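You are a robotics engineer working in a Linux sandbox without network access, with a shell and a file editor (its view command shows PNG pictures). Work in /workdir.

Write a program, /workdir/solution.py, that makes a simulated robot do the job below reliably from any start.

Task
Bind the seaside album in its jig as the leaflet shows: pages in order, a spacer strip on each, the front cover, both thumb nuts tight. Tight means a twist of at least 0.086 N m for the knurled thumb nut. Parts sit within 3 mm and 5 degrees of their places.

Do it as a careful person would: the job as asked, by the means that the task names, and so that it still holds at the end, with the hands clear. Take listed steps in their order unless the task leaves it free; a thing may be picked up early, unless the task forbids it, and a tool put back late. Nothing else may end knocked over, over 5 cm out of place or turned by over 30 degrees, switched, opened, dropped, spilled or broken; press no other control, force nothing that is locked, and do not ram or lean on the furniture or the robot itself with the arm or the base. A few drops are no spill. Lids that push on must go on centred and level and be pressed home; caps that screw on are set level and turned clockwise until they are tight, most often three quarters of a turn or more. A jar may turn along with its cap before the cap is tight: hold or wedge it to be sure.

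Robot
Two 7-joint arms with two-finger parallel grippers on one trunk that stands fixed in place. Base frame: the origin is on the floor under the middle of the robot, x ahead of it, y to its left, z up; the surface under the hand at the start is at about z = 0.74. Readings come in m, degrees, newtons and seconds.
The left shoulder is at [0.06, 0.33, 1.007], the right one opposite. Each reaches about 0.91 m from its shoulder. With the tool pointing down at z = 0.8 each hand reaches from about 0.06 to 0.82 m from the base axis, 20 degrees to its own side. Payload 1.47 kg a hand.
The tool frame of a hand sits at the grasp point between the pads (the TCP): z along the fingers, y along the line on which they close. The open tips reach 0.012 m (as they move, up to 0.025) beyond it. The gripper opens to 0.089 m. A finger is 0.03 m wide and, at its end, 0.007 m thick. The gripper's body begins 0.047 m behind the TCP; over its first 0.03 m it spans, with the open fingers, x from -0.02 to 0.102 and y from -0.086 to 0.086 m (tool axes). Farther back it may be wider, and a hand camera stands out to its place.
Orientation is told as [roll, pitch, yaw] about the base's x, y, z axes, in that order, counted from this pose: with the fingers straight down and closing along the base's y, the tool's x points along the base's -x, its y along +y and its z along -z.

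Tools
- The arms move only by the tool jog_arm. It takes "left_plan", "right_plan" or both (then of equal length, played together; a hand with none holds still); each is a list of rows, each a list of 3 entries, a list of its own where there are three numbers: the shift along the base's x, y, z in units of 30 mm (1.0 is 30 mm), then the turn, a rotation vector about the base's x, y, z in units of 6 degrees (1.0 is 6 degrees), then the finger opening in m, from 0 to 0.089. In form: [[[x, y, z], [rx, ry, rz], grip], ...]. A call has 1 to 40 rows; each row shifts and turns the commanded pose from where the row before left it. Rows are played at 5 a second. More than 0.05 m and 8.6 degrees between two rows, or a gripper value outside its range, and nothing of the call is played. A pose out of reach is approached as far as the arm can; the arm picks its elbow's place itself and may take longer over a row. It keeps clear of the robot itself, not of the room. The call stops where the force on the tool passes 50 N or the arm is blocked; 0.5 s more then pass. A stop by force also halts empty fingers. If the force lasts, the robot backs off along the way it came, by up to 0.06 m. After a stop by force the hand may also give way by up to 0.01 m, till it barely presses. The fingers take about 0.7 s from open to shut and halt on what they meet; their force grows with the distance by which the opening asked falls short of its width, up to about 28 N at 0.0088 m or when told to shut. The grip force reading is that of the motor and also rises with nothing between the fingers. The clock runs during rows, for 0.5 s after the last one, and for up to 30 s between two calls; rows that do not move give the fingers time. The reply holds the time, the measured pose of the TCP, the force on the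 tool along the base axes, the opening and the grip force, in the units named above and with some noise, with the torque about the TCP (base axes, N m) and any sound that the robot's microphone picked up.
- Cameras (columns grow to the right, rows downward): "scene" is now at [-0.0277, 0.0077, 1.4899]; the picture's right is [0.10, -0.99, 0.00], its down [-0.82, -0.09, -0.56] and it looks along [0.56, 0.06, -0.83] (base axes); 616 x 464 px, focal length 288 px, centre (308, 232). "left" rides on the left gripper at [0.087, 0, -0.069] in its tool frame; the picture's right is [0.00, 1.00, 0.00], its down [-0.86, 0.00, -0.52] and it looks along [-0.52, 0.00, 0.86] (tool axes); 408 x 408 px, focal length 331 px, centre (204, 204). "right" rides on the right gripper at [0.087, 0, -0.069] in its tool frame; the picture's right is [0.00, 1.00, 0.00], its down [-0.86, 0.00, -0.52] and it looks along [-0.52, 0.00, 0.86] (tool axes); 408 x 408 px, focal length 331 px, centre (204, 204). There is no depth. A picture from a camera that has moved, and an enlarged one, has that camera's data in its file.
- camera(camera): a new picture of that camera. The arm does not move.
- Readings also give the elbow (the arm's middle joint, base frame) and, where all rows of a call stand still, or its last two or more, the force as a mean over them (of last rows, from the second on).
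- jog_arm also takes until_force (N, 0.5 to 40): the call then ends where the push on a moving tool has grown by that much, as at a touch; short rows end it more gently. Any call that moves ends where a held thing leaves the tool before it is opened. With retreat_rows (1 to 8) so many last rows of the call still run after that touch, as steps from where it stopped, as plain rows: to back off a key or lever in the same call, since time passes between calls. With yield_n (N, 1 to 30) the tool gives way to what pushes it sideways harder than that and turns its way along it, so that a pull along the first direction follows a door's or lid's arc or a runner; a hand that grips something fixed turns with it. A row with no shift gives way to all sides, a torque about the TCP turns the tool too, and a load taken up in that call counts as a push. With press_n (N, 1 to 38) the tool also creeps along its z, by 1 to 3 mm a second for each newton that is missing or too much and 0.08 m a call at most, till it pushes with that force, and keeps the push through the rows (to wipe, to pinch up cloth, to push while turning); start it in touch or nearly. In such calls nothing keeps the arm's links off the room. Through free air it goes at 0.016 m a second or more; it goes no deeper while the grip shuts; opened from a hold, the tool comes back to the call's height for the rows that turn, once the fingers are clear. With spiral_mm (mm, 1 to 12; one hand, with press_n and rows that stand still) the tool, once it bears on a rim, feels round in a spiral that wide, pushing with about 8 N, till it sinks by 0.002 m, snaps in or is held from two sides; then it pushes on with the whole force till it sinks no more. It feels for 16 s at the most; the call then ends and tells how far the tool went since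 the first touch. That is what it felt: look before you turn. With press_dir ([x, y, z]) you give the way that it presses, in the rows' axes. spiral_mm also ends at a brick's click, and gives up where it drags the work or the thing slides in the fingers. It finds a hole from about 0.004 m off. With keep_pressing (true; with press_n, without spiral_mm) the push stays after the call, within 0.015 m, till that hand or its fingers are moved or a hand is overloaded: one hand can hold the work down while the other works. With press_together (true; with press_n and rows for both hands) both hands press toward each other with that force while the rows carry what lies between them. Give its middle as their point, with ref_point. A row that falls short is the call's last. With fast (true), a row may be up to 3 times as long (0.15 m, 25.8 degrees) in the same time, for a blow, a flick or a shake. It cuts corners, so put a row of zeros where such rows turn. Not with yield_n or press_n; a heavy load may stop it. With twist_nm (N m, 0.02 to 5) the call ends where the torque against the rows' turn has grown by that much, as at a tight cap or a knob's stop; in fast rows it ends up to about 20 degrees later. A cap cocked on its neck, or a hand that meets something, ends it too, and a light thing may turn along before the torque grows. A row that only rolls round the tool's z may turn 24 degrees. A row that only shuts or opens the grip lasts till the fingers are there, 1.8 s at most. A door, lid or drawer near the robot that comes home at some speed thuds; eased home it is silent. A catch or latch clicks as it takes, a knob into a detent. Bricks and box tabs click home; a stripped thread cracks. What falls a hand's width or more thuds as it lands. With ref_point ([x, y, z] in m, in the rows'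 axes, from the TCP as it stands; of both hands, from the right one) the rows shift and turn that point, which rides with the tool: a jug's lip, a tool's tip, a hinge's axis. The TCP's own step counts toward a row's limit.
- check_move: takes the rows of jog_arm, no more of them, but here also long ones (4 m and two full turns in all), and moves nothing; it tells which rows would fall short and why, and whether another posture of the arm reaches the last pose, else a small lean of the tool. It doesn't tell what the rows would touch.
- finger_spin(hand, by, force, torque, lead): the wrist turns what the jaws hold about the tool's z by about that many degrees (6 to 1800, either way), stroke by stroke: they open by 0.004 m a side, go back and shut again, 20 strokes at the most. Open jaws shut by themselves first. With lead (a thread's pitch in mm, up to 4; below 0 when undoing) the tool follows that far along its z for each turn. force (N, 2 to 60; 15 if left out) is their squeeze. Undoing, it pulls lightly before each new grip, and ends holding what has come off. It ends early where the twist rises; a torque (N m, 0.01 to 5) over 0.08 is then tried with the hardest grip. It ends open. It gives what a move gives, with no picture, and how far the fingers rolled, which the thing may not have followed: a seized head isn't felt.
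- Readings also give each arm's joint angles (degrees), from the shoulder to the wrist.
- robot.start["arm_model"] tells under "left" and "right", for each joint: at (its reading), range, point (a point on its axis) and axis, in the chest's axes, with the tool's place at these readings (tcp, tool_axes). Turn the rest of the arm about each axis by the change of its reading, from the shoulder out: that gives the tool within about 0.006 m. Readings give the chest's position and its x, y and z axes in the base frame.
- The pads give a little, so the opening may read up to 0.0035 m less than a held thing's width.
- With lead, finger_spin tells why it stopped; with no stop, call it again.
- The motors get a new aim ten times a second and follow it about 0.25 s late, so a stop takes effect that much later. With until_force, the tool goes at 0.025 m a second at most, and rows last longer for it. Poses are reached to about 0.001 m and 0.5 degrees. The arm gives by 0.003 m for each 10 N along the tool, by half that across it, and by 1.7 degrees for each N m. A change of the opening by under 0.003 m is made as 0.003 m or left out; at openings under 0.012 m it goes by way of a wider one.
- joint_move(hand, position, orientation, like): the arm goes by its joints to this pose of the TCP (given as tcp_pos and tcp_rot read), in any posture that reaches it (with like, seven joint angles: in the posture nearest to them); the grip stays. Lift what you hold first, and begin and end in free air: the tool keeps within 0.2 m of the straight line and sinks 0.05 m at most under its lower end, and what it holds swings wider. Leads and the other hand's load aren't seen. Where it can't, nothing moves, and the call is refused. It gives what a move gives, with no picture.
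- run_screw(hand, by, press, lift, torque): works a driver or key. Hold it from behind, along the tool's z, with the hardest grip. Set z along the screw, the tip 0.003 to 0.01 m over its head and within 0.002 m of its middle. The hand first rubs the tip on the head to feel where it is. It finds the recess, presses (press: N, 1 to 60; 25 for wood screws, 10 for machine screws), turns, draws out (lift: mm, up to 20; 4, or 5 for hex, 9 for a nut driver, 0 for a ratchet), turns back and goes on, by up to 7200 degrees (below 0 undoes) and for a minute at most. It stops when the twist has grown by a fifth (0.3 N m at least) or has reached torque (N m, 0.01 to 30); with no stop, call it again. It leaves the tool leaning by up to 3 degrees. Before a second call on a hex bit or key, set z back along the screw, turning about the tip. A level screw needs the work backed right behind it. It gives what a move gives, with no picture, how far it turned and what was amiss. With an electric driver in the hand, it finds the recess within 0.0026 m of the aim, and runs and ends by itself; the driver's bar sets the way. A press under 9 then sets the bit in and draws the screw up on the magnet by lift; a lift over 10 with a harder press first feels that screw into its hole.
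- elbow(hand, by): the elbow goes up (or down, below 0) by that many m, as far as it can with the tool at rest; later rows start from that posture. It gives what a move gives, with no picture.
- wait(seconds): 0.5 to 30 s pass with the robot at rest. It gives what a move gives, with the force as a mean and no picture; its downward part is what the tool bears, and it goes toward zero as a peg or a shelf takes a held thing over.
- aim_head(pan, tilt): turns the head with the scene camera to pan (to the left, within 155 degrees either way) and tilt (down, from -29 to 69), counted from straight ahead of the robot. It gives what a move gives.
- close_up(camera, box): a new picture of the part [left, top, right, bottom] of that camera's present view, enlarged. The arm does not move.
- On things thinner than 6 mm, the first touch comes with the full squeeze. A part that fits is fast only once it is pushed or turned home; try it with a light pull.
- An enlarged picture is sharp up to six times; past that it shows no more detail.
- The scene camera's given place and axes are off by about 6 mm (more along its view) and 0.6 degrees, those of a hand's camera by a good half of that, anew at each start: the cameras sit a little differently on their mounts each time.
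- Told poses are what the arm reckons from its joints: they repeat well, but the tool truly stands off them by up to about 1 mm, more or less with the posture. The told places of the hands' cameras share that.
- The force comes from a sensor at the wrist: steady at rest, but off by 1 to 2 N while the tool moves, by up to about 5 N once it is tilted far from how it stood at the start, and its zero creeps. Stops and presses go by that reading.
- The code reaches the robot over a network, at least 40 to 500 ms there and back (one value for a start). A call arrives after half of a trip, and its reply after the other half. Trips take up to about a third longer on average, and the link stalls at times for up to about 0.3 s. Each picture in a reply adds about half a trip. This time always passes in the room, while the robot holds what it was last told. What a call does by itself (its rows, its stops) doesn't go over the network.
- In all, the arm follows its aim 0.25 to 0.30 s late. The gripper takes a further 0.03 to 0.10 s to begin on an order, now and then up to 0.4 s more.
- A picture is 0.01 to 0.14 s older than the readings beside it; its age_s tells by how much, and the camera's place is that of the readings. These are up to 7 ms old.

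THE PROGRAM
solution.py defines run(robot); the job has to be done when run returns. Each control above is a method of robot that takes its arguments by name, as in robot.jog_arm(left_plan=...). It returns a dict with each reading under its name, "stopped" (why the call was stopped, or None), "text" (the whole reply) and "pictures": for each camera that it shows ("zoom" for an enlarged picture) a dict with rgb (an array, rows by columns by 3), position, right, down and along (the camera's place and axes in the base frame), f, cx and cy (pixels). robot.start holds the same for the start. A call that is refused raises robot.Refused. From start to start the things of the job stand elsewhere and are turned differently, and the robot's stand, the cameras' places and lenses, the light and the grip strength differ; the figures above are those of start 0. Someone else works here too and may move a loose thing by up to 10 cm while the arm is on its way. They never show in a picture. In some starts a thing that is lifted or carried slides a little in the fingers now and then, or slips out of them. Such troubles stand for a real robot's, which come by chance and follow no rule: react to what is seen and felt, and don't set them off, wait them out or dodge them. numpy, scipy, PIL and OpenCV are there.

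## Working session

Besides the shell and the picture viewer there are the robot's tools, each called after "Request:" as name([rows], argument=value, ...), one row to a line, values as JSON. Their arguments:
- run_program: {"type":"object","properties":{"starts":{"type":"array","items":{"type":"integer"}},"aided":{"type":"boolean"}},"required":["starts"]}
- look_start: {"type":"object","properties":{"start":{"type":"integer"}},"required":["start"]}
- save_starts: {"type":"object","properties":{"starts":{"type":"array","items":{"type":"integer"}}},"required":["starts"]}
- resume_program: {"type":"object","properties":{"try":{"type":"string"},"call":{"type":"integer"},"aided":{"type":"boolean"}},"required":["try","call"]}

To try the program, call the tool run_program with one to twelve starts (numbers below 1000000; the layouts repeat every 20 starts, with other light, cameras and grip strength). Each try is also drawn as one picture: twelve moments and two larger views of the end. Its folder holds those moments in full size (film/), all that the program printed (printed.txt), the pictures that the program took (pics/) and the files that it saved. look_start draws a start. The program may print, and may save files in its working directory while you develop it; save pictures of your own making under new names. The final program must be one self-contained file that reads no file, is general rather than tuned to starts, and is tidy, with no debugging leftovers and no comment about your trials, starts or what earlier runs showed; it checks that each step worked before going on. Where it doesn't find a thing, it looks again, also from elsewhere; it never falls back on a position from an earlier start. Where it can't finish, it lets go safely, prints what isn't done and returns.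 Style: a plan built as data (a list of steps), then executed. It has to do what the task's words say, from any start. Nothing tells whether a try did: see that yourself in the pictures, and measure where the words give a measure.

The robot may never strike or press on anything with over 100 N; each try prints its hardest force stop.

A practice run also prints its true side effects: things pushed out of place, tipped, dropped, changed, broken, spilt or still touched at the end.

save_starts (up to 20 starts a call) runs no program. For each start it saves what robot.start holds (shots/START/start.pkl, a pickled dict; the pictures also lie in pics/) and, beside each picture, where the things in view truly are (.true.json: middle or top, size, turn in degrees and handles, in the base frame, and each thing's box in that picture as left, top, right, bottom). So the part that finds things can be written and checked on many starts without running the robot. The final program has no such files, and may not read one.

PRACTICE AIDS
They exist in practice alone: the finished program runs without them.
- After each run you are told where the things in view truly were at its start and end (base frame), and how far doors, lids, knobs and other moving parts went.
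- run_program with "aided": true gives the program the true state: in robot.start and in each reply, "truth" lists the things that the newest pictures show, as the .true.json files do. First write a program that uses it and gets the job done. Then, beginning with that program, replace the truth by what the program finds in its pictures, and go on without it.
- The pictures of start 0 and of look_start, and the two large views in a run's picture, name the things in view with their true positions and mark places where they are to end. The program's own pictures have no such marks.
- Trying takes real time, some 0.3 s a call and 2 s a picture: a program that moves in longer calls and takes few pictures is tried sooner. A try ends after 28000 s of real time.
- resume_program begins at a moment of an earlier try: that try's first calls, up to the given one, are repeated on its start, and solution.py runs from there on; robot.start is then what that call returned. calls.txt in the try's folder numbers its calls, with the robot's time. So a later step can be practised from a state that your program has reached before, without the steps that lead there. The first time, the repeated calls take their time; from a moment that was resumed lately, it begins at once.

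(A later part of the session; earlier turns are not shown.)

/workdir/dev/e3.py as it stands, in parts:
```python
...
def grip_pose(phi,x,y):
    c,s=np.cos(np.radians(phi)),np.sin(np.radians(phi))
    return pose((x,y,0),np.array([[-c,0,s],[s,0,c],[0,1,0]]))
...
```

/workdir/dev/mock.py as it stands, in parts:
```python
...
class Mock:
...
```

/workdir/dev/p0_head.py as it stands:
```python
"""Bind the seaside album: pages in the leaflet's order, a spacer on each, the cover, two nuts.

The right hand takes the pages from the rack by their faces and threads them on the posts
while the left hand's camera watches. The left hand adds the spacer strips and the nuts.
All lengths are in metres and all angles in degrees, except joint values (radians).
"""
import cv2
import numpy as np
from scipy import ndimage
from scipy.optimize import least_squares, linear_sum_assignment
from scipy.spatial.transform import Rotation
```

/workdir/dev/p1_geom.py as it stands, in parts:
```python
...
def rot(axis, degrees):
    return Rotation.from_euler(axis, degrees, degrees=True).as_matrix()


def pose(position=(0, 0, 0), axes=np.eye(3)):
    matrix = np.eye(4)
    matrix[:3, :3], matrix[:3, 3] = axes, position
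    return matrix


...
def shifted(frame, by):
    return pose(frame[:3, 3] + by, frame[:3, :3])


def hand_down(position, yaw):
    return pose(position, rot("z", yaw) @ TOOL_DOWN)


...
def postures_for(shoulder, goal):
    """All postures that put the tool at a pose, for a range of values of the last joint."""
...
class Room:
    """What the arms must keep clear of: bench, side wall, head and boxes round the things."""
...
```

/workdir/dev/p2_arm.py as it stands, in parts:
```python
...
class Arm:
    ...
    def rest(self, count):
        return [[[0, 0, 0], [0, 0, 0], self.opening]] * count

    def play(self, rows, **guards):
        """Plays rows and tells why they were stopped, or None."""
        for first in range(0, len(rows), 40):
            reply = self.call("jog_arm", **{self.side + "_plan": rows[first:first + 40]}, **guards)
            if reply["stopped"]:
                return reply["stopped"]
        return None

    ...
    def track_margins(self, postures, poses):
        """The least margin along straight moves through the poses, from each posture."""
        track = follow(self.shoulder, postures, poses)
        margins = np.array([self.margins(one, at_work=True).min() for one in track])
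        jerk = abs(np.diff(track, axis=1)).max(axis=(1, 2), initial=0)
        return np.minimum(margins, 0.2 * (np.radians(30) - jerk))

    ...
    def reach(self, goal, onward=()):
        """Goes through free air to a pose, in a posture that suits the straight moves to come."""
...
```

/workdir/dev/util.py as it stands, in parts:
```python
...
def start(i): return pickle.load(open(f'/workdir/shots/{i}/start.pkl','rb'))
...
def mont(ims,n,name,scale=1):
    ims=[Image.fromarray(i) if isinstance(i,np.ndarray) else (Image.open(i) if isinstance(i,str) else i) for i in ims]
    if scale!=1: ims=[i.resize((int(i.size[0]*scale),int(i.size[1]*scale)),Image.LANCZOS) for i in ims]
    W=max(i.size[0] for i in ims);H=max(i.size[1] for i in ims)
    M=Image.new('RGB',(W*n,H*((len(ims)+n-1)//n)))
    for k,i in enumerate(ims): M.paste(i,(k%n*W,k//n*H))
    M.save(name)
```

View /workdir/runs/006_start14/film.png

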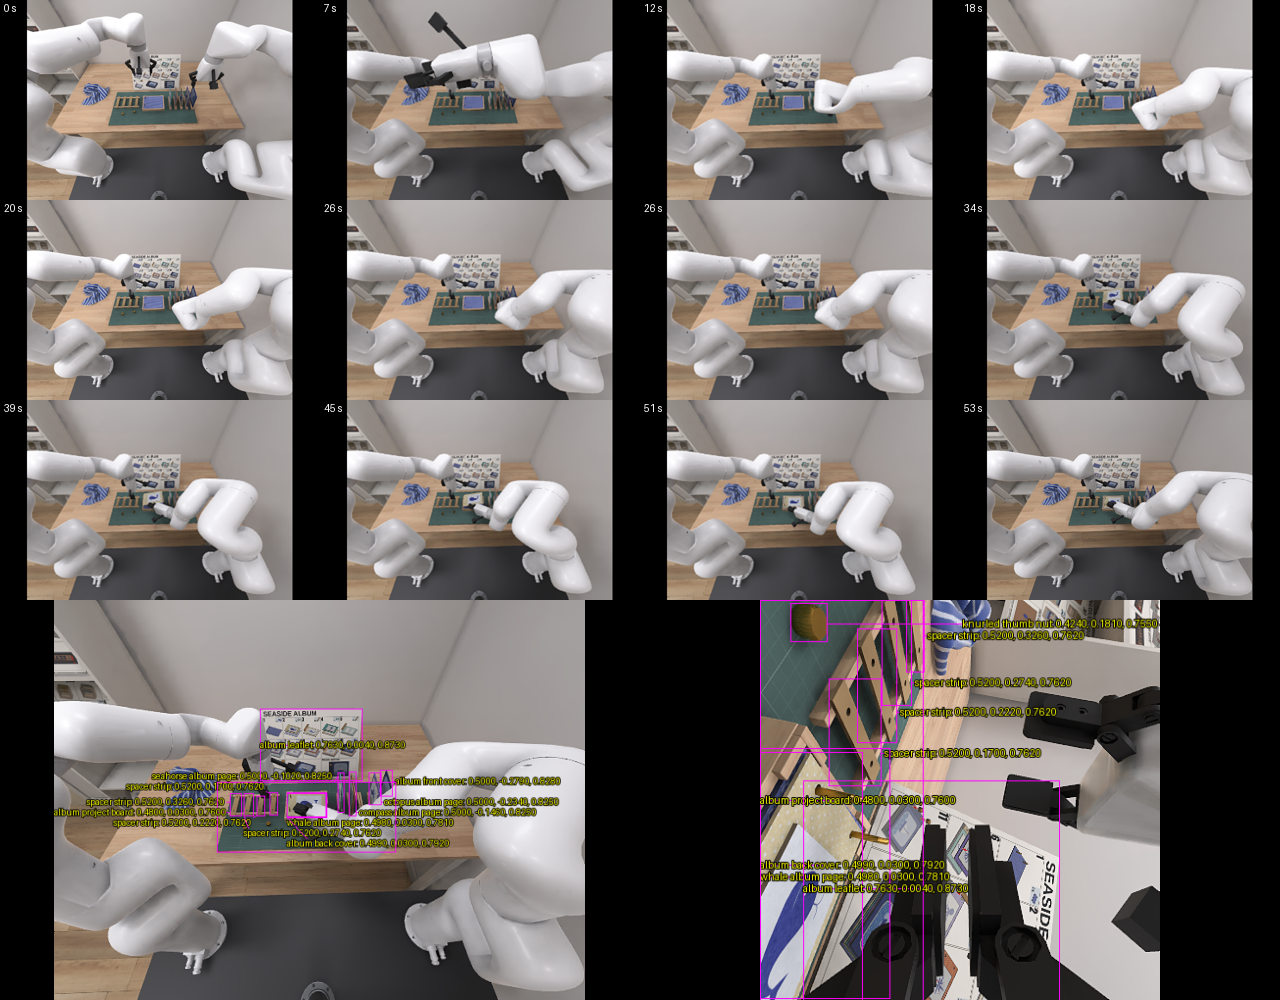

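```bash
cd /workdir/dev; head -14 ../runs/006_start14/printed.txt; python3 -c "
import util,glob
util.mont(sorted(glob.glob('/workdir/runs/006_start14/p0*.png')),5,'/workdir/view/b.png',0.9)
print(sorted(glob.glob('/workdir/runs/006_start14/p0*.png')))
"
```

```text
1 joint l t=2.7 p=[0.4999, 0.1683, 0.9001] r=[0.1, -0.1, 90.1] F=[0.2, -0.4, 0.0] T=[0.06, 0.03, 0.01] w=0.0888 g=0.1 q=[48, 12, -70, 57, 15, 54, 59] dq=2   
2 camera left 
3 close_up left [105, 0, 306, 201]
4 joint r t=6.7 p=[0.2052, 0.1375, 1.3139] r=[-64.8, 68.5, -151.1] F=[-0.6, -0.2, -2.8] T=[0.42, 0.03, -0.09] w=0.0888 g=0.1 q=[112, -41, -30, 48, 30, 7, -31] dq=1   
5 joint r t=10.2 p=[0.4102, -0.1908, 0.927] r=[-0.1, -32.1, -0.1] F=[1.4, -1.3, 0.8] T=[0.17, 0.25, 0.12] w=0.0888 g=0.0 q=[124, -37, -67, 35, 103, -62, 105] dq=6   
6 joint r t=12.4 p=[0.4105, -0.1908, 0.9269] r=[0.0, -32.2, 0.1] F=[1.0, -1.5, 0.8] T=[0.2, 0.2, 0.13] w=0.0888 g=0.1 q=[79, -12, -33, 39, 127, -37, 85] dq=4   
7 jog_a r t=14.3 p=[0.4105, -0.1912, 0.9268] r=[0.0, -32.2, 0.0] F=[0.9, -1.3, 0.8] T=[0.16, 0.18, 0.11] w=0.0176 g=0.1 q=[79, -12, -33, 39, 127, -37, 85]   
8 camera right 
9 jog_a r t=16.6 p=[0.4098, -0.1909, 0.8468] r=[0.1, -31.7, 0.0] F=[0.8, -1.4, 0.9] T=[0.17, 0.17, 0.11] w=0.0176 g=0.0 q=[75, -1, -27, 28, 104, -24, 118]   
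10 jog_a r t=18.0 p=[0.4107, -0.191, 0.8468] r=[0.1, -32.2, 0.0] F=[0.9, -1.2, 0.6] T=[0.15, 0.18, 0.11] w=0.0176 g=0.2 q=[75, -1, -27, 27, 101, -24, 121]   
11 jog_a r t=19.3 p=[0.4107, -0.1911, 0.8468] r=[0.1, -32.2, 0.0] F=[0.9, -1.4, 0.7] T=[0.17, 0.18, 0.13] w=0.0176 g=0.1 q=[75, -1, -27, 27, 101, -24, 121]   
12 camera right 
13 camera scene 
14 check_move every row is in reach
['/workdir/runs/006_start14/p002.png', '/workdir/runs/006_start14/p003.png', '/workdir/runs/006_start14/p008.png', '/workdir/runs/006_start14/p012.png', '/workdir/runs/006_start14/p013.png', '/workdir/runs/006_start14/p016.png', '/workdir/runs/006_start14/p019.png', '/workdir/runs/006_start14/p025.png', '/workdir/runs/006_start14/p026.png', '/workdir/runs/006_start14/p027.png', '/workdir/runs/006_start14/p030.png', '/workdir/runs/006_start14/p031.png', '/workdir/runs/006_start14/p033.png', '/workdir/runs/006_start14/p034.png', '/workdir/runs/006_start14/p036.png', '/workdir/runs/006_start14/p037.png']
```

View /workdir/view/b.png

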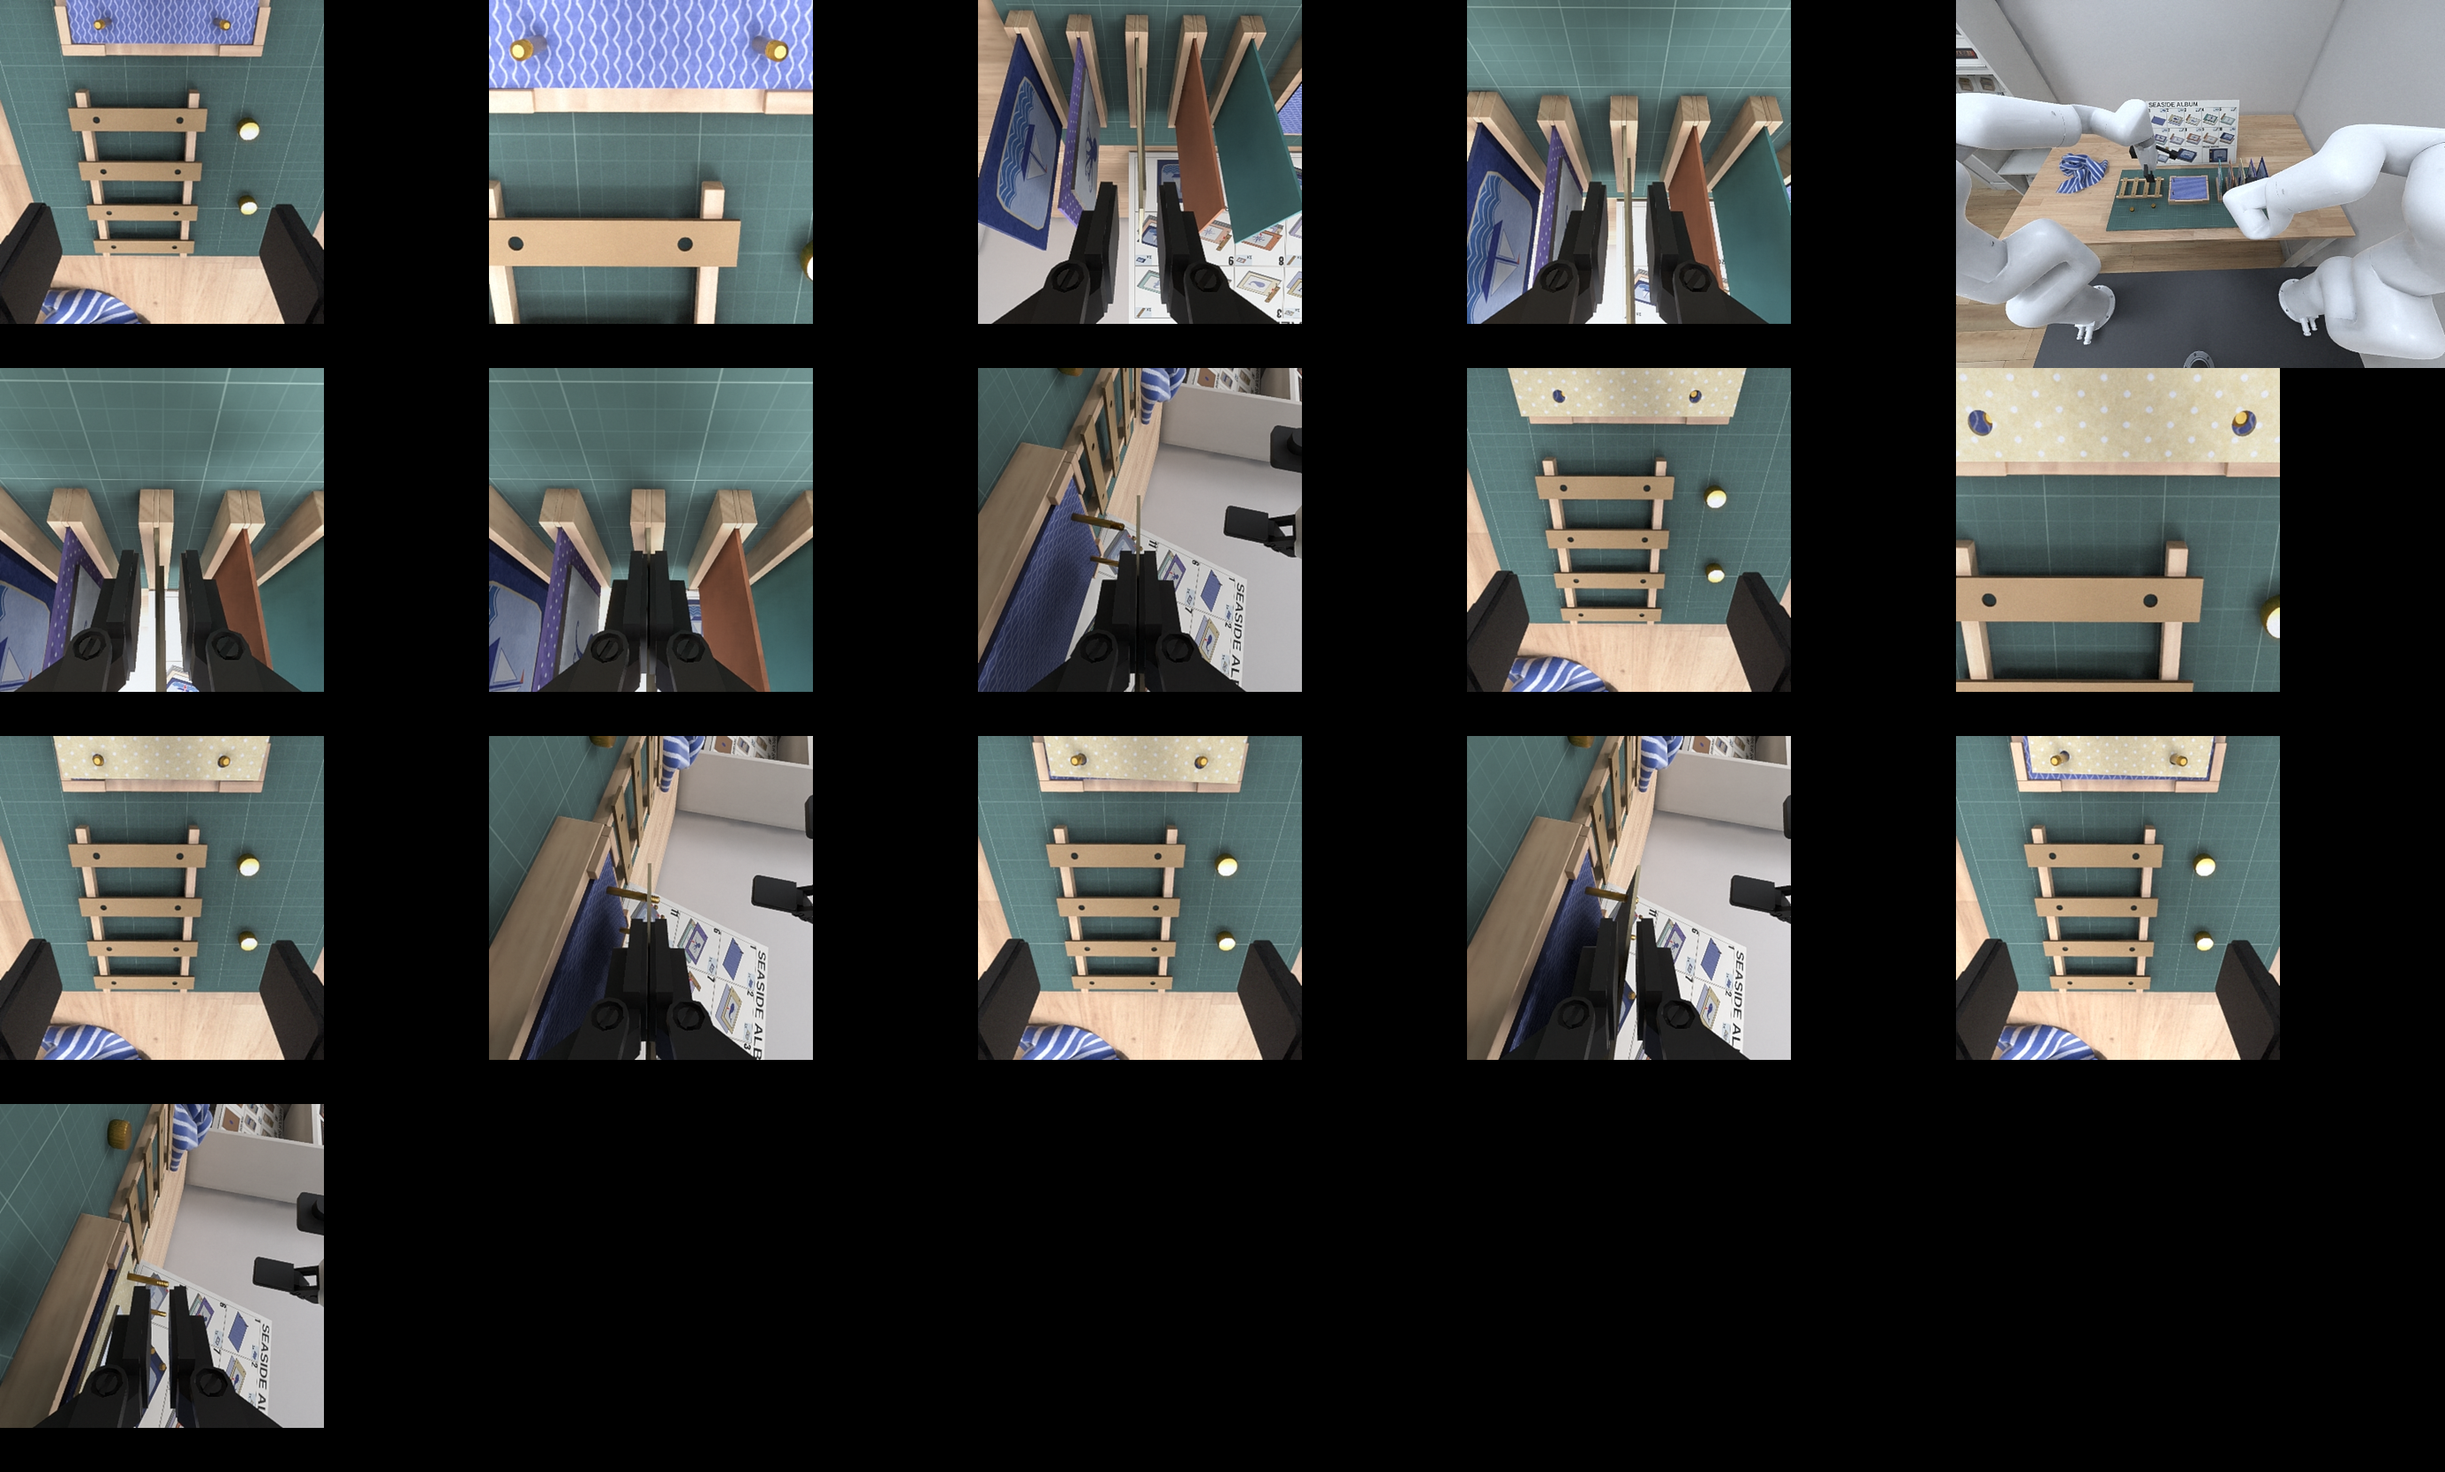

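```bash
cd /workdir/dev; cat > e4.py <<'EOF'

BENCH_Z=.74
def setup(robot,J):
    rd=dict(robot.start); room=Room(J[1]-.665); B=pose([*J,0])
    room.boxes={'rack':(B,(-.066,-.32,0),(.066,-.12,.907)),'jig':(B,(-.066,-.085,0),(.066,.085,.81)),'leaf':(B,(.16,-.27,0),(.37,.27,1.01))}
    L,R=Arm(robot,'left',rd,room),Arm(robot,'right',rd,room); L.other,R.other=R,L
    return L,R,B
def run(robot):
    J=[t for t in robot.start['truth'] if 'back cover' in t['name']][0]['centre'][:2]
    L,R,B=setup(robot,J)
    L.reach(B@hand_down((0,.066,.87),180))
    def st(d=(0,0,0),r=(0,0,0),n=1,rest=2):
        print('cmd',d,r)
        L.play([[list(np.array(d)/30/n),list(np.array(r)/6/n),L.opening]]*n+L.rest(rest))
    for k in range(2): st()
    for k in range(5): st((.2,0,0))
    for k in range(5): st((-.2,0,0))
    for k in range(3): st((0,.5,0))
    for k in range(3): st((0,-.5,0))
    for k in range(4): st(r=(0,0,.15))
    for k in range(4): st(r=(0,0,-.15))
    for k in range(3): st(r=(0,.2,0))
    for k in range(3): st(r=(0,-.2,0))
    st((30,0,0)); st(); st()
    st((-30,0,0),rest=0); st(); st()
    st((0,30,0),n=6); st()
    st((0,-30,0),n=6); st()
    st((0,0,-30),n=6); st()
    st((0,0,30),n=6); st()
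EOF
cat p0_head.py p1_geom.py p2_arm.py p3_pic.py e4.py devhook.py > ../solution.py
```

```text
(no output)
```

Request:
run_program(starts=[14], aided=true)

```text
start 14: the program ran to its end; ended at 70 s after 47 calls; force stops 0; side effects: none; picture: runs/007_start14/film.png
truly, at the start (base frame, m): whale album page middle [0.5, -0.19, 0.825], turned 90.0 degrees; spacer strip middle [0.52, 0.17, 0.762], turned -90.0 degrees; seahorse album page middle [0.5, -0.102, 0.825], turned 90.0 degrees; spacer strip middle [0.52, 0.222, 0.762], turned -90.0 degrees; octopus album page middle [0.5, -0.234, 0.825], turned 90.0 degrees; spacer strip middle [0.52, 0.274, 0.762], turned -90.0 degrees; compass album page middle [0.5, -0.146, 0.825], turned 90.0 degrees; spacer strip middle [0.52, 0.326, 0.762], turned -90.0 degrees; album front cover middle [0.5, -0.279, 0.828], turned 90.0 degrees; knurled thumb nut middle [0.424, 0.181, 0.755], turned -49.0 degrees; album back cover middle [0.5, 0.03, 0.792], turned -90.0 degrees; album project board middle [0.48, 0.03, 0.76], turned -90.0 degrees; album leaflet middle [0.763, 0.004, 0.873], turned -90.0 degrees
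truly, at the end (base frame, m): whale album page middle [0.5, -0.19, 0.825], turned 90.0 degrees; spacer strip middle [0.52, 0.17, 0.762], turned -90.0 degrees; seahorse album page middle [0.5, -0.102, 0.825], turned 90.0 degrees; spacer strip middle [0.52, 0.222, 0.762], turned -90.0 degrees; octopus album page middle [0.5, -0.234, 0.825], turned 90.0 degrees; spacer strip middle [0.52, 0.274, 0.762], turned -90.0 degrees; compass album page middle [0.5, -0.146, 0.825], turned 90.0 degrees; spacer strip middle [0.52, 0.326, 0.762], turned -90.0 degrees; album front cover middle [0.5, -0.279, 0.828], turned 90.0 degrees; knurled thumb nut middle [0.424, 0.181, 0.755], turned -49.0 degrees; album back cover middle [0.5, 0.03, 0.792], turned -90.0 degrees; album project board middle [0.48, 0.03, 0.76], turned -90.0 degrees; album leaflet middle [0.763, 0.004, 0.873], turned -90.0 degrees
 0)
34 jog_a l t=48.7 p=[0.5302, 0.0962, 0.8697] r=[0.1, 0.0, 179.9] F=[0.2, -0.2, 0.0] T=[0.02, 0.02, 0.0] w=0.0888 g=0.2 q=[-18, 17, -9, 68, 3, 51, -29]   
cmd (0, 0, 0) (0, 0, 0)
35 jog_a l t=50.0 p=[0.5301, 0.0962, 0.8698] r=[0.1, 0.0, 179.9] F=[0.1, -0.1, 0.0] T=[0.01, 0.01, 0.01] w=0.0888 g=0.0 q=[-18, 17, -9, 68, 3, 51, -29]   
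cmd (0, 0, 0) (0, 0, 0)
36 jog_a l t=51.4 p=[0.5301, 0.0962, 0.8698] r=[0.1, 0.0, 179.9] F=[0.1, -0.4, 0.1] T=[0.06, 0.01, 0.0] w=0.0888 g=0.1 q=[-18, 17, -9, 68, 3, 51, -29]   
cmd (-30, 0, 0) (0, 0, 0)
37 jog_a l t=52.3 p=[0.4999, 0.0962, 0.8703] r=[0.1, 0.1, 179.9] F=[0.1, -0.3, 0.1] T=[0.05, 0.01, 0.0] w=0.0888 g=0.1 q=[-19, 12, -10, 61, 3, 49, -30]   
cmd (0, 0, 0) (0, 0, 0)
38 jog_a l t=53.7 p=[0.5002, 0.0961, 0.8701] r=[0.1, 0.0, 179.9] F=[-0.2, -0.5, 0.3] T=[0.08, -0.03, 0.0] w=0.0888 g=0.1 q=[-19, 12, -10, 61, 3, 49, -30]   
cmd (0, 0, 0) (0, 0, 0)
39 jog_a l t=55.0 p=[0.5002, 0.0961, 0.8701] r=[0.1, 0.0, 179.9] F=[0.3, -0.5, -0.2] T=[0.08, 0.03, 0.0] w=0.0888 g=0.0 q=[-19, 12, -10, 61, 3, 49, -30]   
cmd (0, 30, 0) (0, 0, 0)
40 jog_a l t=57.4 p=[0.4999, 0.1256, 0.8703] r=[0.1, 0.0, 179.9] F=[-0.1, -0.3, 0.4] T=[0.05, -0.03, 0.0] w=0.0888 g=0.1 q=[-16, 10, -9, 58, 2, 48, -26]   
cmd (0, 0, 0) (0, 0, 0)
41 jog_a l t=58.7 p=[0.4999, 0.1256, 0.8702] r=[0.1, 0.0, 179.9] F=[0.1, -0.4, 0.3] T=[0.05, 0.0, 0.0] w=0.0888 g=0.1 q=[-16, 10, -9, 58, 2, 48, -26]   
cmd (0, -30, 0) (0, 0, 0)
42 jog_a l t=61.0 p=[0.4995, 0.0961, 0.8701] r=[0.1, 0.0, 179.9] F=[0.1, 0.1, 0.2] T=[-0.01, 0.01, 0.01] w=0.0888 g=0.1 q=[-19, 12, -10, 61, 3, 49, -30]   
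cmd (0, 0, 0) (0, 0, 0)
43 jog_a l t=62.4 p=[0.4995, 0.0961, 0.8702] r=[0.1, 0.0, 179.9] F=[0.0, -0.1, -0.1] T=[0.02, 0.0, 0.0] w=0.0888 g=0.0 q=[-19, 12, -10, 61, 3, 49, -30]   
cmd (0, 0, -30) (0, 0, 0)
44 jog_a l t=64.7 p=[0.4998, 0.096, 0.8402] r=[0.1, 0.0, 179.9] F=[0.0, -0.1, -0.2] T=[0.02, 0.0, 0.01] w=0.0888 g=0.2 q=[-19, 15, -10, 60, 3, 45, -30]   
cmd (0, 0, 0) (0, 0, 0)
45 jog_a l t=66.1 p=[0.4998, 0.096, 0.8402] r=[0.1, 0.0, 179.9] F=[0.0, 0.1, 0.0] T=[-0.01, 0.0, 0.01] w=0.0888 g=0.0 q=[-19, 15, -10, 60, 3, 45, -30]   
cmd (0, 0, 30) (0, 0, 0)
46 jog_a l t=68.4 p=[0.4998, 0.0961, 0.87] r=[0.1, 0.0, 179.9] F=[0.0, 0.1, 0.4] T=[-0.02, -0.01, 0.0] w=0.0888 g=0.1 q=[-19, 12, -10, 61, 3, 49, -30]   
cmd (0, 0, 0) (0, 0, 0)
47 jog_a l t=69.8 p=[0.4998, 0.0961, 0.8699] r=[0.1, 0.0, 179.9] F=[0.1, 0.0, -0.2] T=[0.0, 0.01, 0.0] w=0.0888 g=0.1 q=[-19, 12, -10, 61, 3, 49, -30]   
cpu 0.1
```

```bash
cd /workdir; cut -c1-140 runs/007_start14/printed.txt | paste - - | cut -c1-190
```

```text
1 joint l t=4.4 p=[0.5001, 0.0963, 0.8697] r=[0.1, 0.0, 180.0] F=[0.2, -0.2, -0.1] T=[0.03, 0.03, 0.0] w=0.0888 g=0.1 q=[-19, 12, -10, 61, 3	cmd (0, 0, 0) (0, 0, 0)
2 jog_a l t=5.8 p=[0.5, 0.0962, 0.8699] r=[0.1, 0.0, 179.9] F=[0.2, -0.1, -0.1] T=[0.02, 0.02, 0.01] w=0.0888 g=0.0 q=[-19, 12, -10, 61, 3, 	cmd (0, 0, 0) (0, 0, 0)
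3 jog_a l t=7.1 p=[0.5, 0.0962, 0.8699] r=[0.1, 0.0, 179.9] F=[0.2, -0.2, 0.1] T=[0.03, 0.02, 0.01] w=0.0888 g=0.1 q=[-19, 12, -10, 61, 3, 4	cmd (0.2, 0, 0) (0, 0, 0)
4 jog_a l t=8.4 p=[0.5, 0.0962, 0.8699] r=[0.1, 0.0, 179.9] F=[0.1, -0.3, -0.1] T=[0.05, 0.01, 0.0] w=0.0888 g=0.2 q=[-19, 12, -10, 61, 3, 4	cmd (0.2, 0, 0) (0, 0, 0)
5 jog_a l t=9.8 p=[0.5, 0.0962, 0.8699] r=[0.1, 0.0, 179.9] F=[0.1, -0.1, 0.1] T=[0.02, 0.01, 0.01] w=0.0888 g=0.0 q=[-19, 12, -10, 61, 3, 4	cmd (0.2, 0, 0) (0, 0, 0)
6 jog_a l t=11.1 p=[0.5008, 0.0961, 0.8699] r=[0.1, 0.0, 179.9] F=[0.1, -0.2, 0.0] T=[0.03, 0.01, 0.0] w=0.0888 g=0.1 q=[-19, 12, -10, 61, 3	cmd (0.2, 0, 0) (0, 0, 0)
7 jog_a l t=12.5 p=[0.5008, 0.0961, 0.87] r=[0.1, 0.0, 179.9] F=[0.1, -0.3, -0.3] T=[0.05, 0.02, 0.0] w=0.0888 g=0.1 q=[-19, 12, -10, 61, 3,	cmd (0.2, 0, 0) (0, 0, 0)
8 jog_a l t=13.8 p=[0.5008, 0.0961, 0.87] r=[0.1, 0.0, 179.9] F=[0.1, -0.2, -0.3] T=[0.04, 0.01, 0.01] w=0.0888 g=0.0 q=[-19, 12, -10, 61, 3	cmd (-0.2, 0, 0) (0, 0, 0)
9 jog_a l t=15.2 p=[0.5008, 0.0961, 0.87] r=[0.1, 0.0, 179.9] F=[0.0, -0.2, -0.3] T=[0.04, 0.0, 0.0] w=0.0888 g=0.2 q=[-19, 12, -10, 61, 3, 	cmd (-0.2, 0, 0) (0, 0, 0)
10 jog_a l t=16.5 p=[0.5008, 0.0961, 0.87] r=[0.1, 0.0, 179.9] F=[-0.1, -0.2, -0.2] T=[0.04, -0.02, 0.01] w=0.0888 g=0.1 q=[-19, 12, -10, 61	cmd (-0.2, 0, 0) (0, 0, 0)
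11 jog_a l t=17.9 p=[0.5008, 0.0961, 0.87] r=[0.1, 0.0, 179.9] F=[0.0, -0.2, -0.1] T=[0.02, -0.01, 0.0] w=0.0888 g=0.0 q=[-19, 12, -10, 61, 	cmd (-0.2, 0, 0) (0, 0, 0)
12 jog_a l t=19.2 p=[0.4998, 0.0962, 0.87] r=[0.1, 0.0, 179.9] F=[0.1, -0.1, 0.1] T=[0.01, 0.01, 0.0] w=0.0888 g=0.1 q=[-19, 12, -10, 61, 3,	cmd (-0.2, 0, 0) (0, 0, 0)
13 jog_a l t=20.5 p=[0.4998, 0.0962, 0.87] r=[0.1, 0.0, 179.9] F=[0.1, -0.2, -0.1] T=[0.02, 0.01, 0.0] w=0.0888 g=0.1 q=[-19, 12, -10, 61, 3	cmd (0, 0.5, 0) (0, 0, 0)
14 jog_a l t=21.9 p=[0.4999, 0.0962, 0.87] r=[0.1, 0.0, 179.9] F=[-0.1, -0.1, -0.2] T=[0.01, -0.01, 0.0] w=0.0888 g=0.1 q=[-19, 12, -10, 61,	cmd (0, 0.5, 0) (0, 0, 0)
15 jog_a l t=23.2 p=[0.5, 0.0972, 0.8698] r=[0.1, 0.0, 179.9] F=[0.4, -0.2, 0.2] T=[0.03, 0.06, 0.01] w=0.0888 g=0.1 q=[-19, 12, -10, 61, 3,	cmd (0, 0.5, 0) (0, 0, 0)
16 jog_a l t=24.6 p=[0.5, 0.0972, 0.8697] r=[0.1, 0.0, 179.9] F=[0.2, -0.2, 0.1] T=[0.03, 0.02, 0.0] w=0.0888 g=0.1 q=[-19, 12, -10, 61, 3, 	cmd (0, -0.5, 0) (0, 0, 0)
17 jog_a l t=25.9 p=[0.5, 0.0972, 0.8698] r=[0.1, 0.0, 179.9] F=[0.1, -0.3, 0.0] T=[0.04, 0.01, 0.0] w=0.0888 g=0.0 q=[-19, 12, -10, 61, 3, 	cmd (0, -0.5, 0) (0, 0, 0)
18 jog_a l t=27.2 p=[0.5, 0.0963, 0.87] r=[0.1, 0.0, 179.9] F=[0.0, 0.0, 0.2] T=[0.01, 0.0, 0.0] w=0.0888 g=0.0 q=[-19, 12, -10, 61, 3, 49, 	cmd (0, -0.5, 0) (0, 0, 0)
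19 jog_a l t=28.6 p=[0.5, 0.0963, 0.8701] r=[0.1, 0.0, 179.9] F=[0.0, -0.2, 0.2] T=[0.03, 0.01, 0.0] w=0.0888 g=0.0 q=[-19, 12, -10, 61, 3, 	cmd (0, 0, 0) (0, 0, 0.15)
20 jog_a l t=29.9 p=[0.5, 0.0963, 0.8701] r=[0.1, 0.0, 179.9] F=[0.2, -0.1, 0.1] T=[0.02, 0.03, 0.0] w=0.0888 g=0.1 q=[-19, 12, -10, 61, 3, 	cmd (0, 0, 0) (0, 0, 0.15)
21 jog_a l t=31.2 p=[0.5, 0.0963, 0.8701] r=[0.1, 0.0, -179.6] F=[0.2, -0.3, 0.1] T=[0.05, 0.03, 0.0] w=0.0888 g=0.0 q=[-19, 12, -10, 61, 3,	cmd (0, 0, 0) (0, 0, 0.15)
22 jog_a l t=32.6 p=[0.5, 0.0963, 0.8701] r=[0.1, 0.0, -179.6] F=[0.3, -0.1, 0.5] T=[0.02, 0.04, 0.01] w=0.0888 g=0.0 q=[-19, 12, -10, 61, 3	cmd (0, 0, 0) (0, 0, 0.15)
23 jog_a l t=33.9 p=[0.5, 0.0963, 0.8701] r=[0.1, 0.0, -179.6] F=[0.4, -0.2, 0.3] T=[0.02, 0.05, 0.0] w=0.0888 g=0.1 q=[-19, 12, -10, 61, 3,	cmd (0, 0, 0) (0, 0, -0.15)
24 jog_a l t=35.3 p=[0.5, 0.0963, 0.8701] r=[0.1, 0.0, -179.6] F=[0.0, 0.0, 0.2] T=[0.0, 0.0, 0.0] w=0.0888 g=0.0 q=[-19, 12, -10, 61, 3, 49	cmd (0, 0, 0) (0, 0, -0.15)
25 jog_a l t=36.6 p=[0.5, 0.0963, 0.8701] r=[0.1, 0.0, -179.6] F=[0.1, 0.0, 0.2] T=[0.0, 0.01, 0.0] w=0.0888 g=0.0 q=[-19, 12, -10, 61, 3, 4	cmd (0, 0, 0) (0, 0, -0.15)
26 jog_a l t=38.0 p=[0.5, 0.0963, 0.8701] r=[0.1, 0.0, -179.6] F=[0.2, -0.1, 0.3] T=[0.02, 0.03, 0.0] w=0.0888 g=0.0 q=[-19, 12, -10, 61, 3,	cmd (0, 0, 0) (0, 0, -0.15)
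27 jog_a l t=39.3 p=[0.5, 0.0963, 0.8701] r=[0.1, 0.0, 179.9] F=[0.2, -0.3, 0.4] T=[0.04, 0.02, 0.0] w=0.0888 g=0.2 q=[-19, 12, -10, 61, 3, 	cmd (0, 0, 0) (0, 0.2, 0)
28 jog_a l t=40.7 p=[0.5, 0.0963, 0.8701] r=[0.1, 0.0, 179.9] F=[0.2, -0.1, 0.2] T=[0.01, 0.02, 0.0] w=0.0888 g=0.2 q=[-19, 12, -10, 61, 3, 	cmd (0, 0, 0) (0, 0.2, 0)
29 jog_a l t=42.0 p=[0.5001, 0.0963, 0.8701] r=[0.1, -0.5, 179.9] F=[-0.1, -0.2, 0.1] T=[0.03, -0.01, 0.01] w=0.0888 g=0.0 q=[-18, 12, -10, 	cmd (0, 0, 0) (0, 0.2, 0)
30 jog_a l t=43.4 p=[0.5001, 0.0963, 0.8701] r=[0.1, -0.5, 179.9] F=[0.0, -0.1, 0.0] T=[0.02, 0.0, 0.0] w=0.0888 g=0.0 q=[-18, 12, -10, 62, 	cmd (0, 0, 0) (0, -0.2, 0)
31 jog_a l t=44.7 p=[0.5001, 0.0963, 0.8701] r=[0.1, -0.5, 179.9] F=[0.1, 0.0, 0.0] T=[0.01, 0.02, 0.0] w=0.0888 g=0.0 q=[-18, 12, -10, 62, 	cmd (0, 0, 0) (0, -0.2, 0)
32 jog_a l t=46.0 p=[0.5, 0.0963, 0.8701] r=[0.1, 0.0, 179.9] F=[0.1, -0.3, 0.2] T=[0.04, 0.01, 0.01] w=0.0888 g=0.1 q=[-19, 12, -10, 61, 3,	cmd (0, 0, 0) (0, -0.2, 0)
33 jog_a l t=47.4 p=[0.5, 0.0963, 0.8701] r=[0.1, 0.0, 179.9] F=[0.2, -0.2, 0.0] T=[0.03, 0.04, 0.0] w=0.0888 g=0.1 q=[-19, 12, -10, 61, 3, 	cmd (30, 0, 0) (0, 0, 0)
34 jog_a l t=48.7 p=[0.5302, 0.0962, 0.8697] r=[0.1, 0.0, 179.9] F=[0.2, -0.2, 0.0] T=[0.02, 0.02, 0.0] w=0.0888 g=0.2 q=[-18, 17, -9, 68, 3	cmd (0, 0, 0) (0, 0, 0)
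35 jog_a l t=50.0 p=[0.5301, 0.0962, 0.8698] r=[0.1, 0.0, 179.9] F=[0.1, -0.1, 0.0] T=[0.01, 0.01, 0.01] w=0.0888 g=0.0 q=[-18, 17, -9, 68, 	cmd (0, 0, 0) (0, 0, 0)
36 jog_a l t=51.4 p=[0.5301, 0.0962, 0.8698] r=[0.1, 0.0, 179.9] F=[0.1, -0.4, 0.1] T=[0.06, 0.01, 0.0] w=0.0888 g=0.1 q=[-18, 17, -9, 68, 3	cmd (-30, 0, 0) (0, 0, 0)
37 jog_a l t=52.3 p=[0.4999, 0.0962, 0.8703] r=[0.1, 0.1, 179.9] F=[0.1, -0.3, 0.1] T=[0.05, 0.01, 0.0] w=0.0888 g=0.1 q=[-19, 12, -10, 61, 	cmd (0, 0, 0) (0, 0, 0)
38 jog_a l t=53.7 p=[0.5002, 0.0961, 0.8701] r=[0.1, 0.0, 179.9] F=[-0.2, -0.5, 0.3] T=[0.08, -0.03, 0.0] w=0.0888 g=0.1 q=[-19, 12, -10, 61	cmd (0, 0, 0) (0, 0, 0)
39 jog_a l t=55.0 p=[0.5002, 0.0961, 0.8701] r=[0.1, 0.0, 179.9] F=[0.3, -0.5, -0.2] T=[0.08, 0.03, 0.0] w=0.0888 g=0.0 q=[-19, 12, -10, 61,	cmd (0, 30, 0) (0, 0, 0)
40 jog_a l t=57.4 p=[0.4999, 0.1256, 0.8703] r=[0.1, 0.0, 179.9] F=[-0.1, -0.3, 0.4] T=[0.05, -0.03, 0.0] w=0.0888 g=0.1 q=[-16, 10, -9, 58,	cmd (0, 0, 0) (0, 0, 0)
41 jog_a l t=58.7 p=[0.4999, 0.1256, 0.8702] r=[0.1, 0.0, 179.9] F=[0.1, -0.4, 0.3] T=[0.05, 0.0, 0.0] w=0.0888 g=0.1 q=[-16, 10, -9, 58, 2,	cmd (0, -30, 0) (0, 0, 0)
42 jog_a l t=61.0 p=[0.4995, 0.0961, 0.8701] r=[0.1, 0.0, 179.9] F=[0.1, 0.1, 0.2] T=[-0.01, 0.01, 0.01] w=0.0888 g=0.1 q=[-19, 12, -10, 61,	cmd (0, 0, 0) (0, 0, 0)
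43 jog_a l t=62.4 p=[0.4995, 0.0961, 0.8702] r=[0.1, 0.0, 179.9] F=[0.0, -0.1, -0.1] T=[0.02, 0.0, 0.0] w=0.0888 g=0.0 q=[-19, 12, -10, 61, 	cmd (0, 0, -30) (0, 0, 0)
44 jog_a l t=64.7 p=[0.4998, 0.096, 0.8402] r=[0.1, 0.0, 179.9] F=[0.0, -0.1, -0.2] T=[0.02, 0.0, 0.01] w=0.0888 g=0.2 q=[-19, 15, -10, 60, 	cmd (0, 0, 0) (0, 0, 0)
45 jog_a l t=66.1 p=[0.4998, 0.096, 0.8402] r=[0.1, 0.0, 179.9] F=[0.0, 0.1, 0.0] T=[-0.01, 0.0, 0.01] w=0.0888 g=0.0 q=[-19, 15, -10, 60, 3	cmd (0, 0, 30) (0, 0, 0)
46 jog_a l t=68.4 p=[0.4998, 0.0961, 0.87] r=[0.1, 0.0, 179.9] F=[0.0, 0.1, 0.4] T=[-0.02, -0.01, 0.0] w=0.0888 g=0.1 q=[-19, 12, -10, 61, 3	cmd (0, 0, 0) (0, 0, 0)
47 jog_a l t=69.8 p=[0.4998, 0.0961, 0.8699] r=[0.1, 0.0, 179.9] F=[0.1, 0.0, -0.2] T=[0.0, 0.01, 0.0] w=0.0888 g=0.1 q=[-19, 12, -10, 61, 3	cpu 0.1
```

```bash
cd /workdir/dev; cat > t2.py <<'EOF'
from t1 import *
import sys
for i in (1,7,6,0,16,18,11,10):
  J=util.jig(i); L,R,B=setup(Mock(S,i),J); L.reach(B@hand_down((0,.12,.91),90))
  for off in(-.221,-.133,-.265,-.177,-.31):
    row=[]
    for phi in (34,30,27,24):
      for tl in (10,14):
        G=grip_pose(phi,-.057-.0115,.012+(32-phi)*.001)
        rack=B@pose((0,off,.825),rot('x',-90)); tilt=rot('x',-tl)
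        held=lambda z,y=0: B@pose((0,.066+y,z),tilt)@pose((0,-.066,0))@G
        g=rack@G; pre=g@pose((0,0,-.04)); up=shifted(g,[0,0,.17])
        hover=held(.818); down=held(.803)
        out=shifted(down,[-.025,0,0])
        seq=[pre,g,up,held(.92,-.01),hover,down,out]
        Q=postures_for(R.shoulder,shifted(pre,[0,0,.08])); m=R.track_margins(Q,seq); k=m.argmax()
        row.append(f"{m[k]*1000:4.0f}({(m>.008).sum():2d})")
    print(J*100,off,*row)
EOF
time python3 t2.py
```

```text
[40. -2.] -0.221  -11( 0)   -9( 0)   15( 1)    7( 0)   24( 9)   23(11)   24( 9)   22(15)
[40. -2.] -0.133   26( 3)   24( 3)   25( 5)   23( 5)   24( 8)   23( 7)   24(10)   22( 8)
[40. -2.] -0.265  -23( 0)  -16( 0)   19( 2)    6( 0)   14( 3)   22( 2)   24( 5)   22(12)
[40. -2.] -0.177   25( 4)   24( 3)   25( 6)   23( 6)   24( 9)   23(10)   24(12)   22(12)
[40. -2.] -0.31    2( 0)  -15( 0)   25( 2)   23( 2)   18( 3)   23( 3)   17( 5)   19(14)
[40.  3.] -0.221   -7( 0)  -11( 0)   25( 3)   19( 3)   24( 5)   23( 6)   24( 9)   22(10)
[40.  3.] -0.133  -12( 0)  -11( 0)   25( 1)   19( 1)   24( 2)   23( 2)   24( 4)   22( 3)
[40.  3.] -0.265   -8( 0)  -14( 0)   11( 2)   11( 2)   24( 7)   23( 6)   24(11)   22(10)
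[40.  3.] -0.177   -6( 0)   -8( 0)   25( 3)   23( 2)   24( 3)   23( 4)   24( 7)   22( 7)
[40.  3.] -0.31  -27( 0)  -10( 0)  -11( 0)   -1( 0)    6( 0)    8( 0)   24(10)   22(13)
[40.  8.] -0.221   -2( 0)   13( 5)    2( 0)   11( 6)   22( 2)   16( 2)   24( 4)   22( 4)
[40.  8.] -0.133   -3( 0)    9( 1)   -1( 0)   12( 6)   -9( 0)    6( 0)   19( 1)   18( 2)
[40.  8.] -0.265   -3( 0)   11( 4)    2( 0)   11( 8)   22( 2)   18( 1)   24( 4)   22( 7)
[40.  8.] -0.177   -2( 0)   12( 2)    2( 0)   10( 4)   24( 1)   23( 1)   22( 2)   22( 3)
[40.  8.] -0.31   -2( 0)    8( 1)    2( 0)   11( 3)   20( 2)    9( 2)   24( 7)   22( 6)
[45.  8.] -0.221   13( 1)   11( 4)   25( 2)   23( 7)   24( 4)   23( 6)   24(18)   22(17)
[45.  8.] -0.133   13( 2)   12( 4)   25( 2)   23( 6)   24( 6)   23( 7)   24( 3)   22( 3)
[45.  8.] -0.265   13( 1)   10( 4)   25( 2)   23( 8)   24( 6)   23( 8)   24(10)   22(15)
[45.  8.] -0.177    3( 0)   12( 7)   25( 1)   23( 5)   23( 3)   23( 4)   24( 8)   22( 9)
[45.  8.] -0.31   13( 1)   11( 1)   25( 2)   23( 8)   24( 7)   23(10)   24(13)   22(12)
[45. -2.] -0.221   26( 6)   24( 6)   25(11)   23(12)   24(13)   23(14)   24(13)   22(18)
[45. -2.] -0.133   26( 5)   24( 5)   25( 7)   23(11)   24(11)   23(16)   24(10)   22(13)
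[45. -2.] -0.265   26( 4)   22( 5)   25( 4)   23( 6)   24( 9)   23(11)   24(12)   22(15)
[45. -2.] -0.177   26( 5)   24( 7)   25(14)   23(12)   24(14)   23(18)   24( 9)   22(12)
[45. -2.] -0.31   26( 4)   24( 4)   25( 5)   23( 6)   24( 7)   23( 9)   24(12)   22(15)
[50. -7.] -0.221   26( 6)   24( 7)   25( 5)   23( 6)   24(11)   23(12)   24(15)   22(20)
[50. -7.] -0.133   26( 9)   24(12)   25( 7)   23(10)   24(19)   23(22)   24(13)   22(18)
[50. -7.] -0.265   26( 7)   24( 6)   25( 6)   23( 6)   24(17)   23(18)   24(12)   22(16)
[50. -7.] -0.177   26(11)   24(11)   25( 5)   23( 6)   24( 9)   23(10)   24(14)   22(19)
[50. -7.] -0.31   26(19)   24(20)   25(16)   23(16)   24(19)   23(21)   24(13)   22(19)
[55. 13.] -0.221   26( 3)   24(12)   25( 6)   23(12)   24( 7)   23( 7)   22( 7)   22( 8)
[55. 13.] -0.133   26( 9)   24(15)   25( 5)   23(12)   24( 6)   23( 6)   24( 3)   22( 3)
[55. 13.] -0.265   26( 4)   24(18)   25( 5)   23(17)   24( 9)   23(13)   24( 8)   22(11)
[55. 13.] -0.177   26( 4)   24(11)   25( 4)   23(15)   24( 6)   23(12)   23( 3)   22( 5)
[55. 13.] -0.31   26( 5)   24(14)   25(14)   23(24)   24(18)   23(20)   24(13)   22(18)
[65.  3.] -0.221   26(15)   24(25)   25(19)   23(25)   24(18)   23(18)   24(14)   22(19)
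[65.  3.] -0.133   26(13)   24(15)   25(11)   23(16)   24( 9)   23(10)   24( 7)   22(12)
[65.  3.] -0.265   26(17)   24(24)   25(22)   23(27)   24(23)   23(24)   24(16)   22(24)
[65.  3.] -0.177   26(14)   24(24)   25(16)   23(26)   24(18)   23(21)   24(16)   22(17)
[65.  3.] -0.31   26(19)   24(23)   25(30)   23(36)   24(16)   23(22)   24(16)   22(24)
real	1m4.507s
user	1m3.834s
sys	0m0.181s
```

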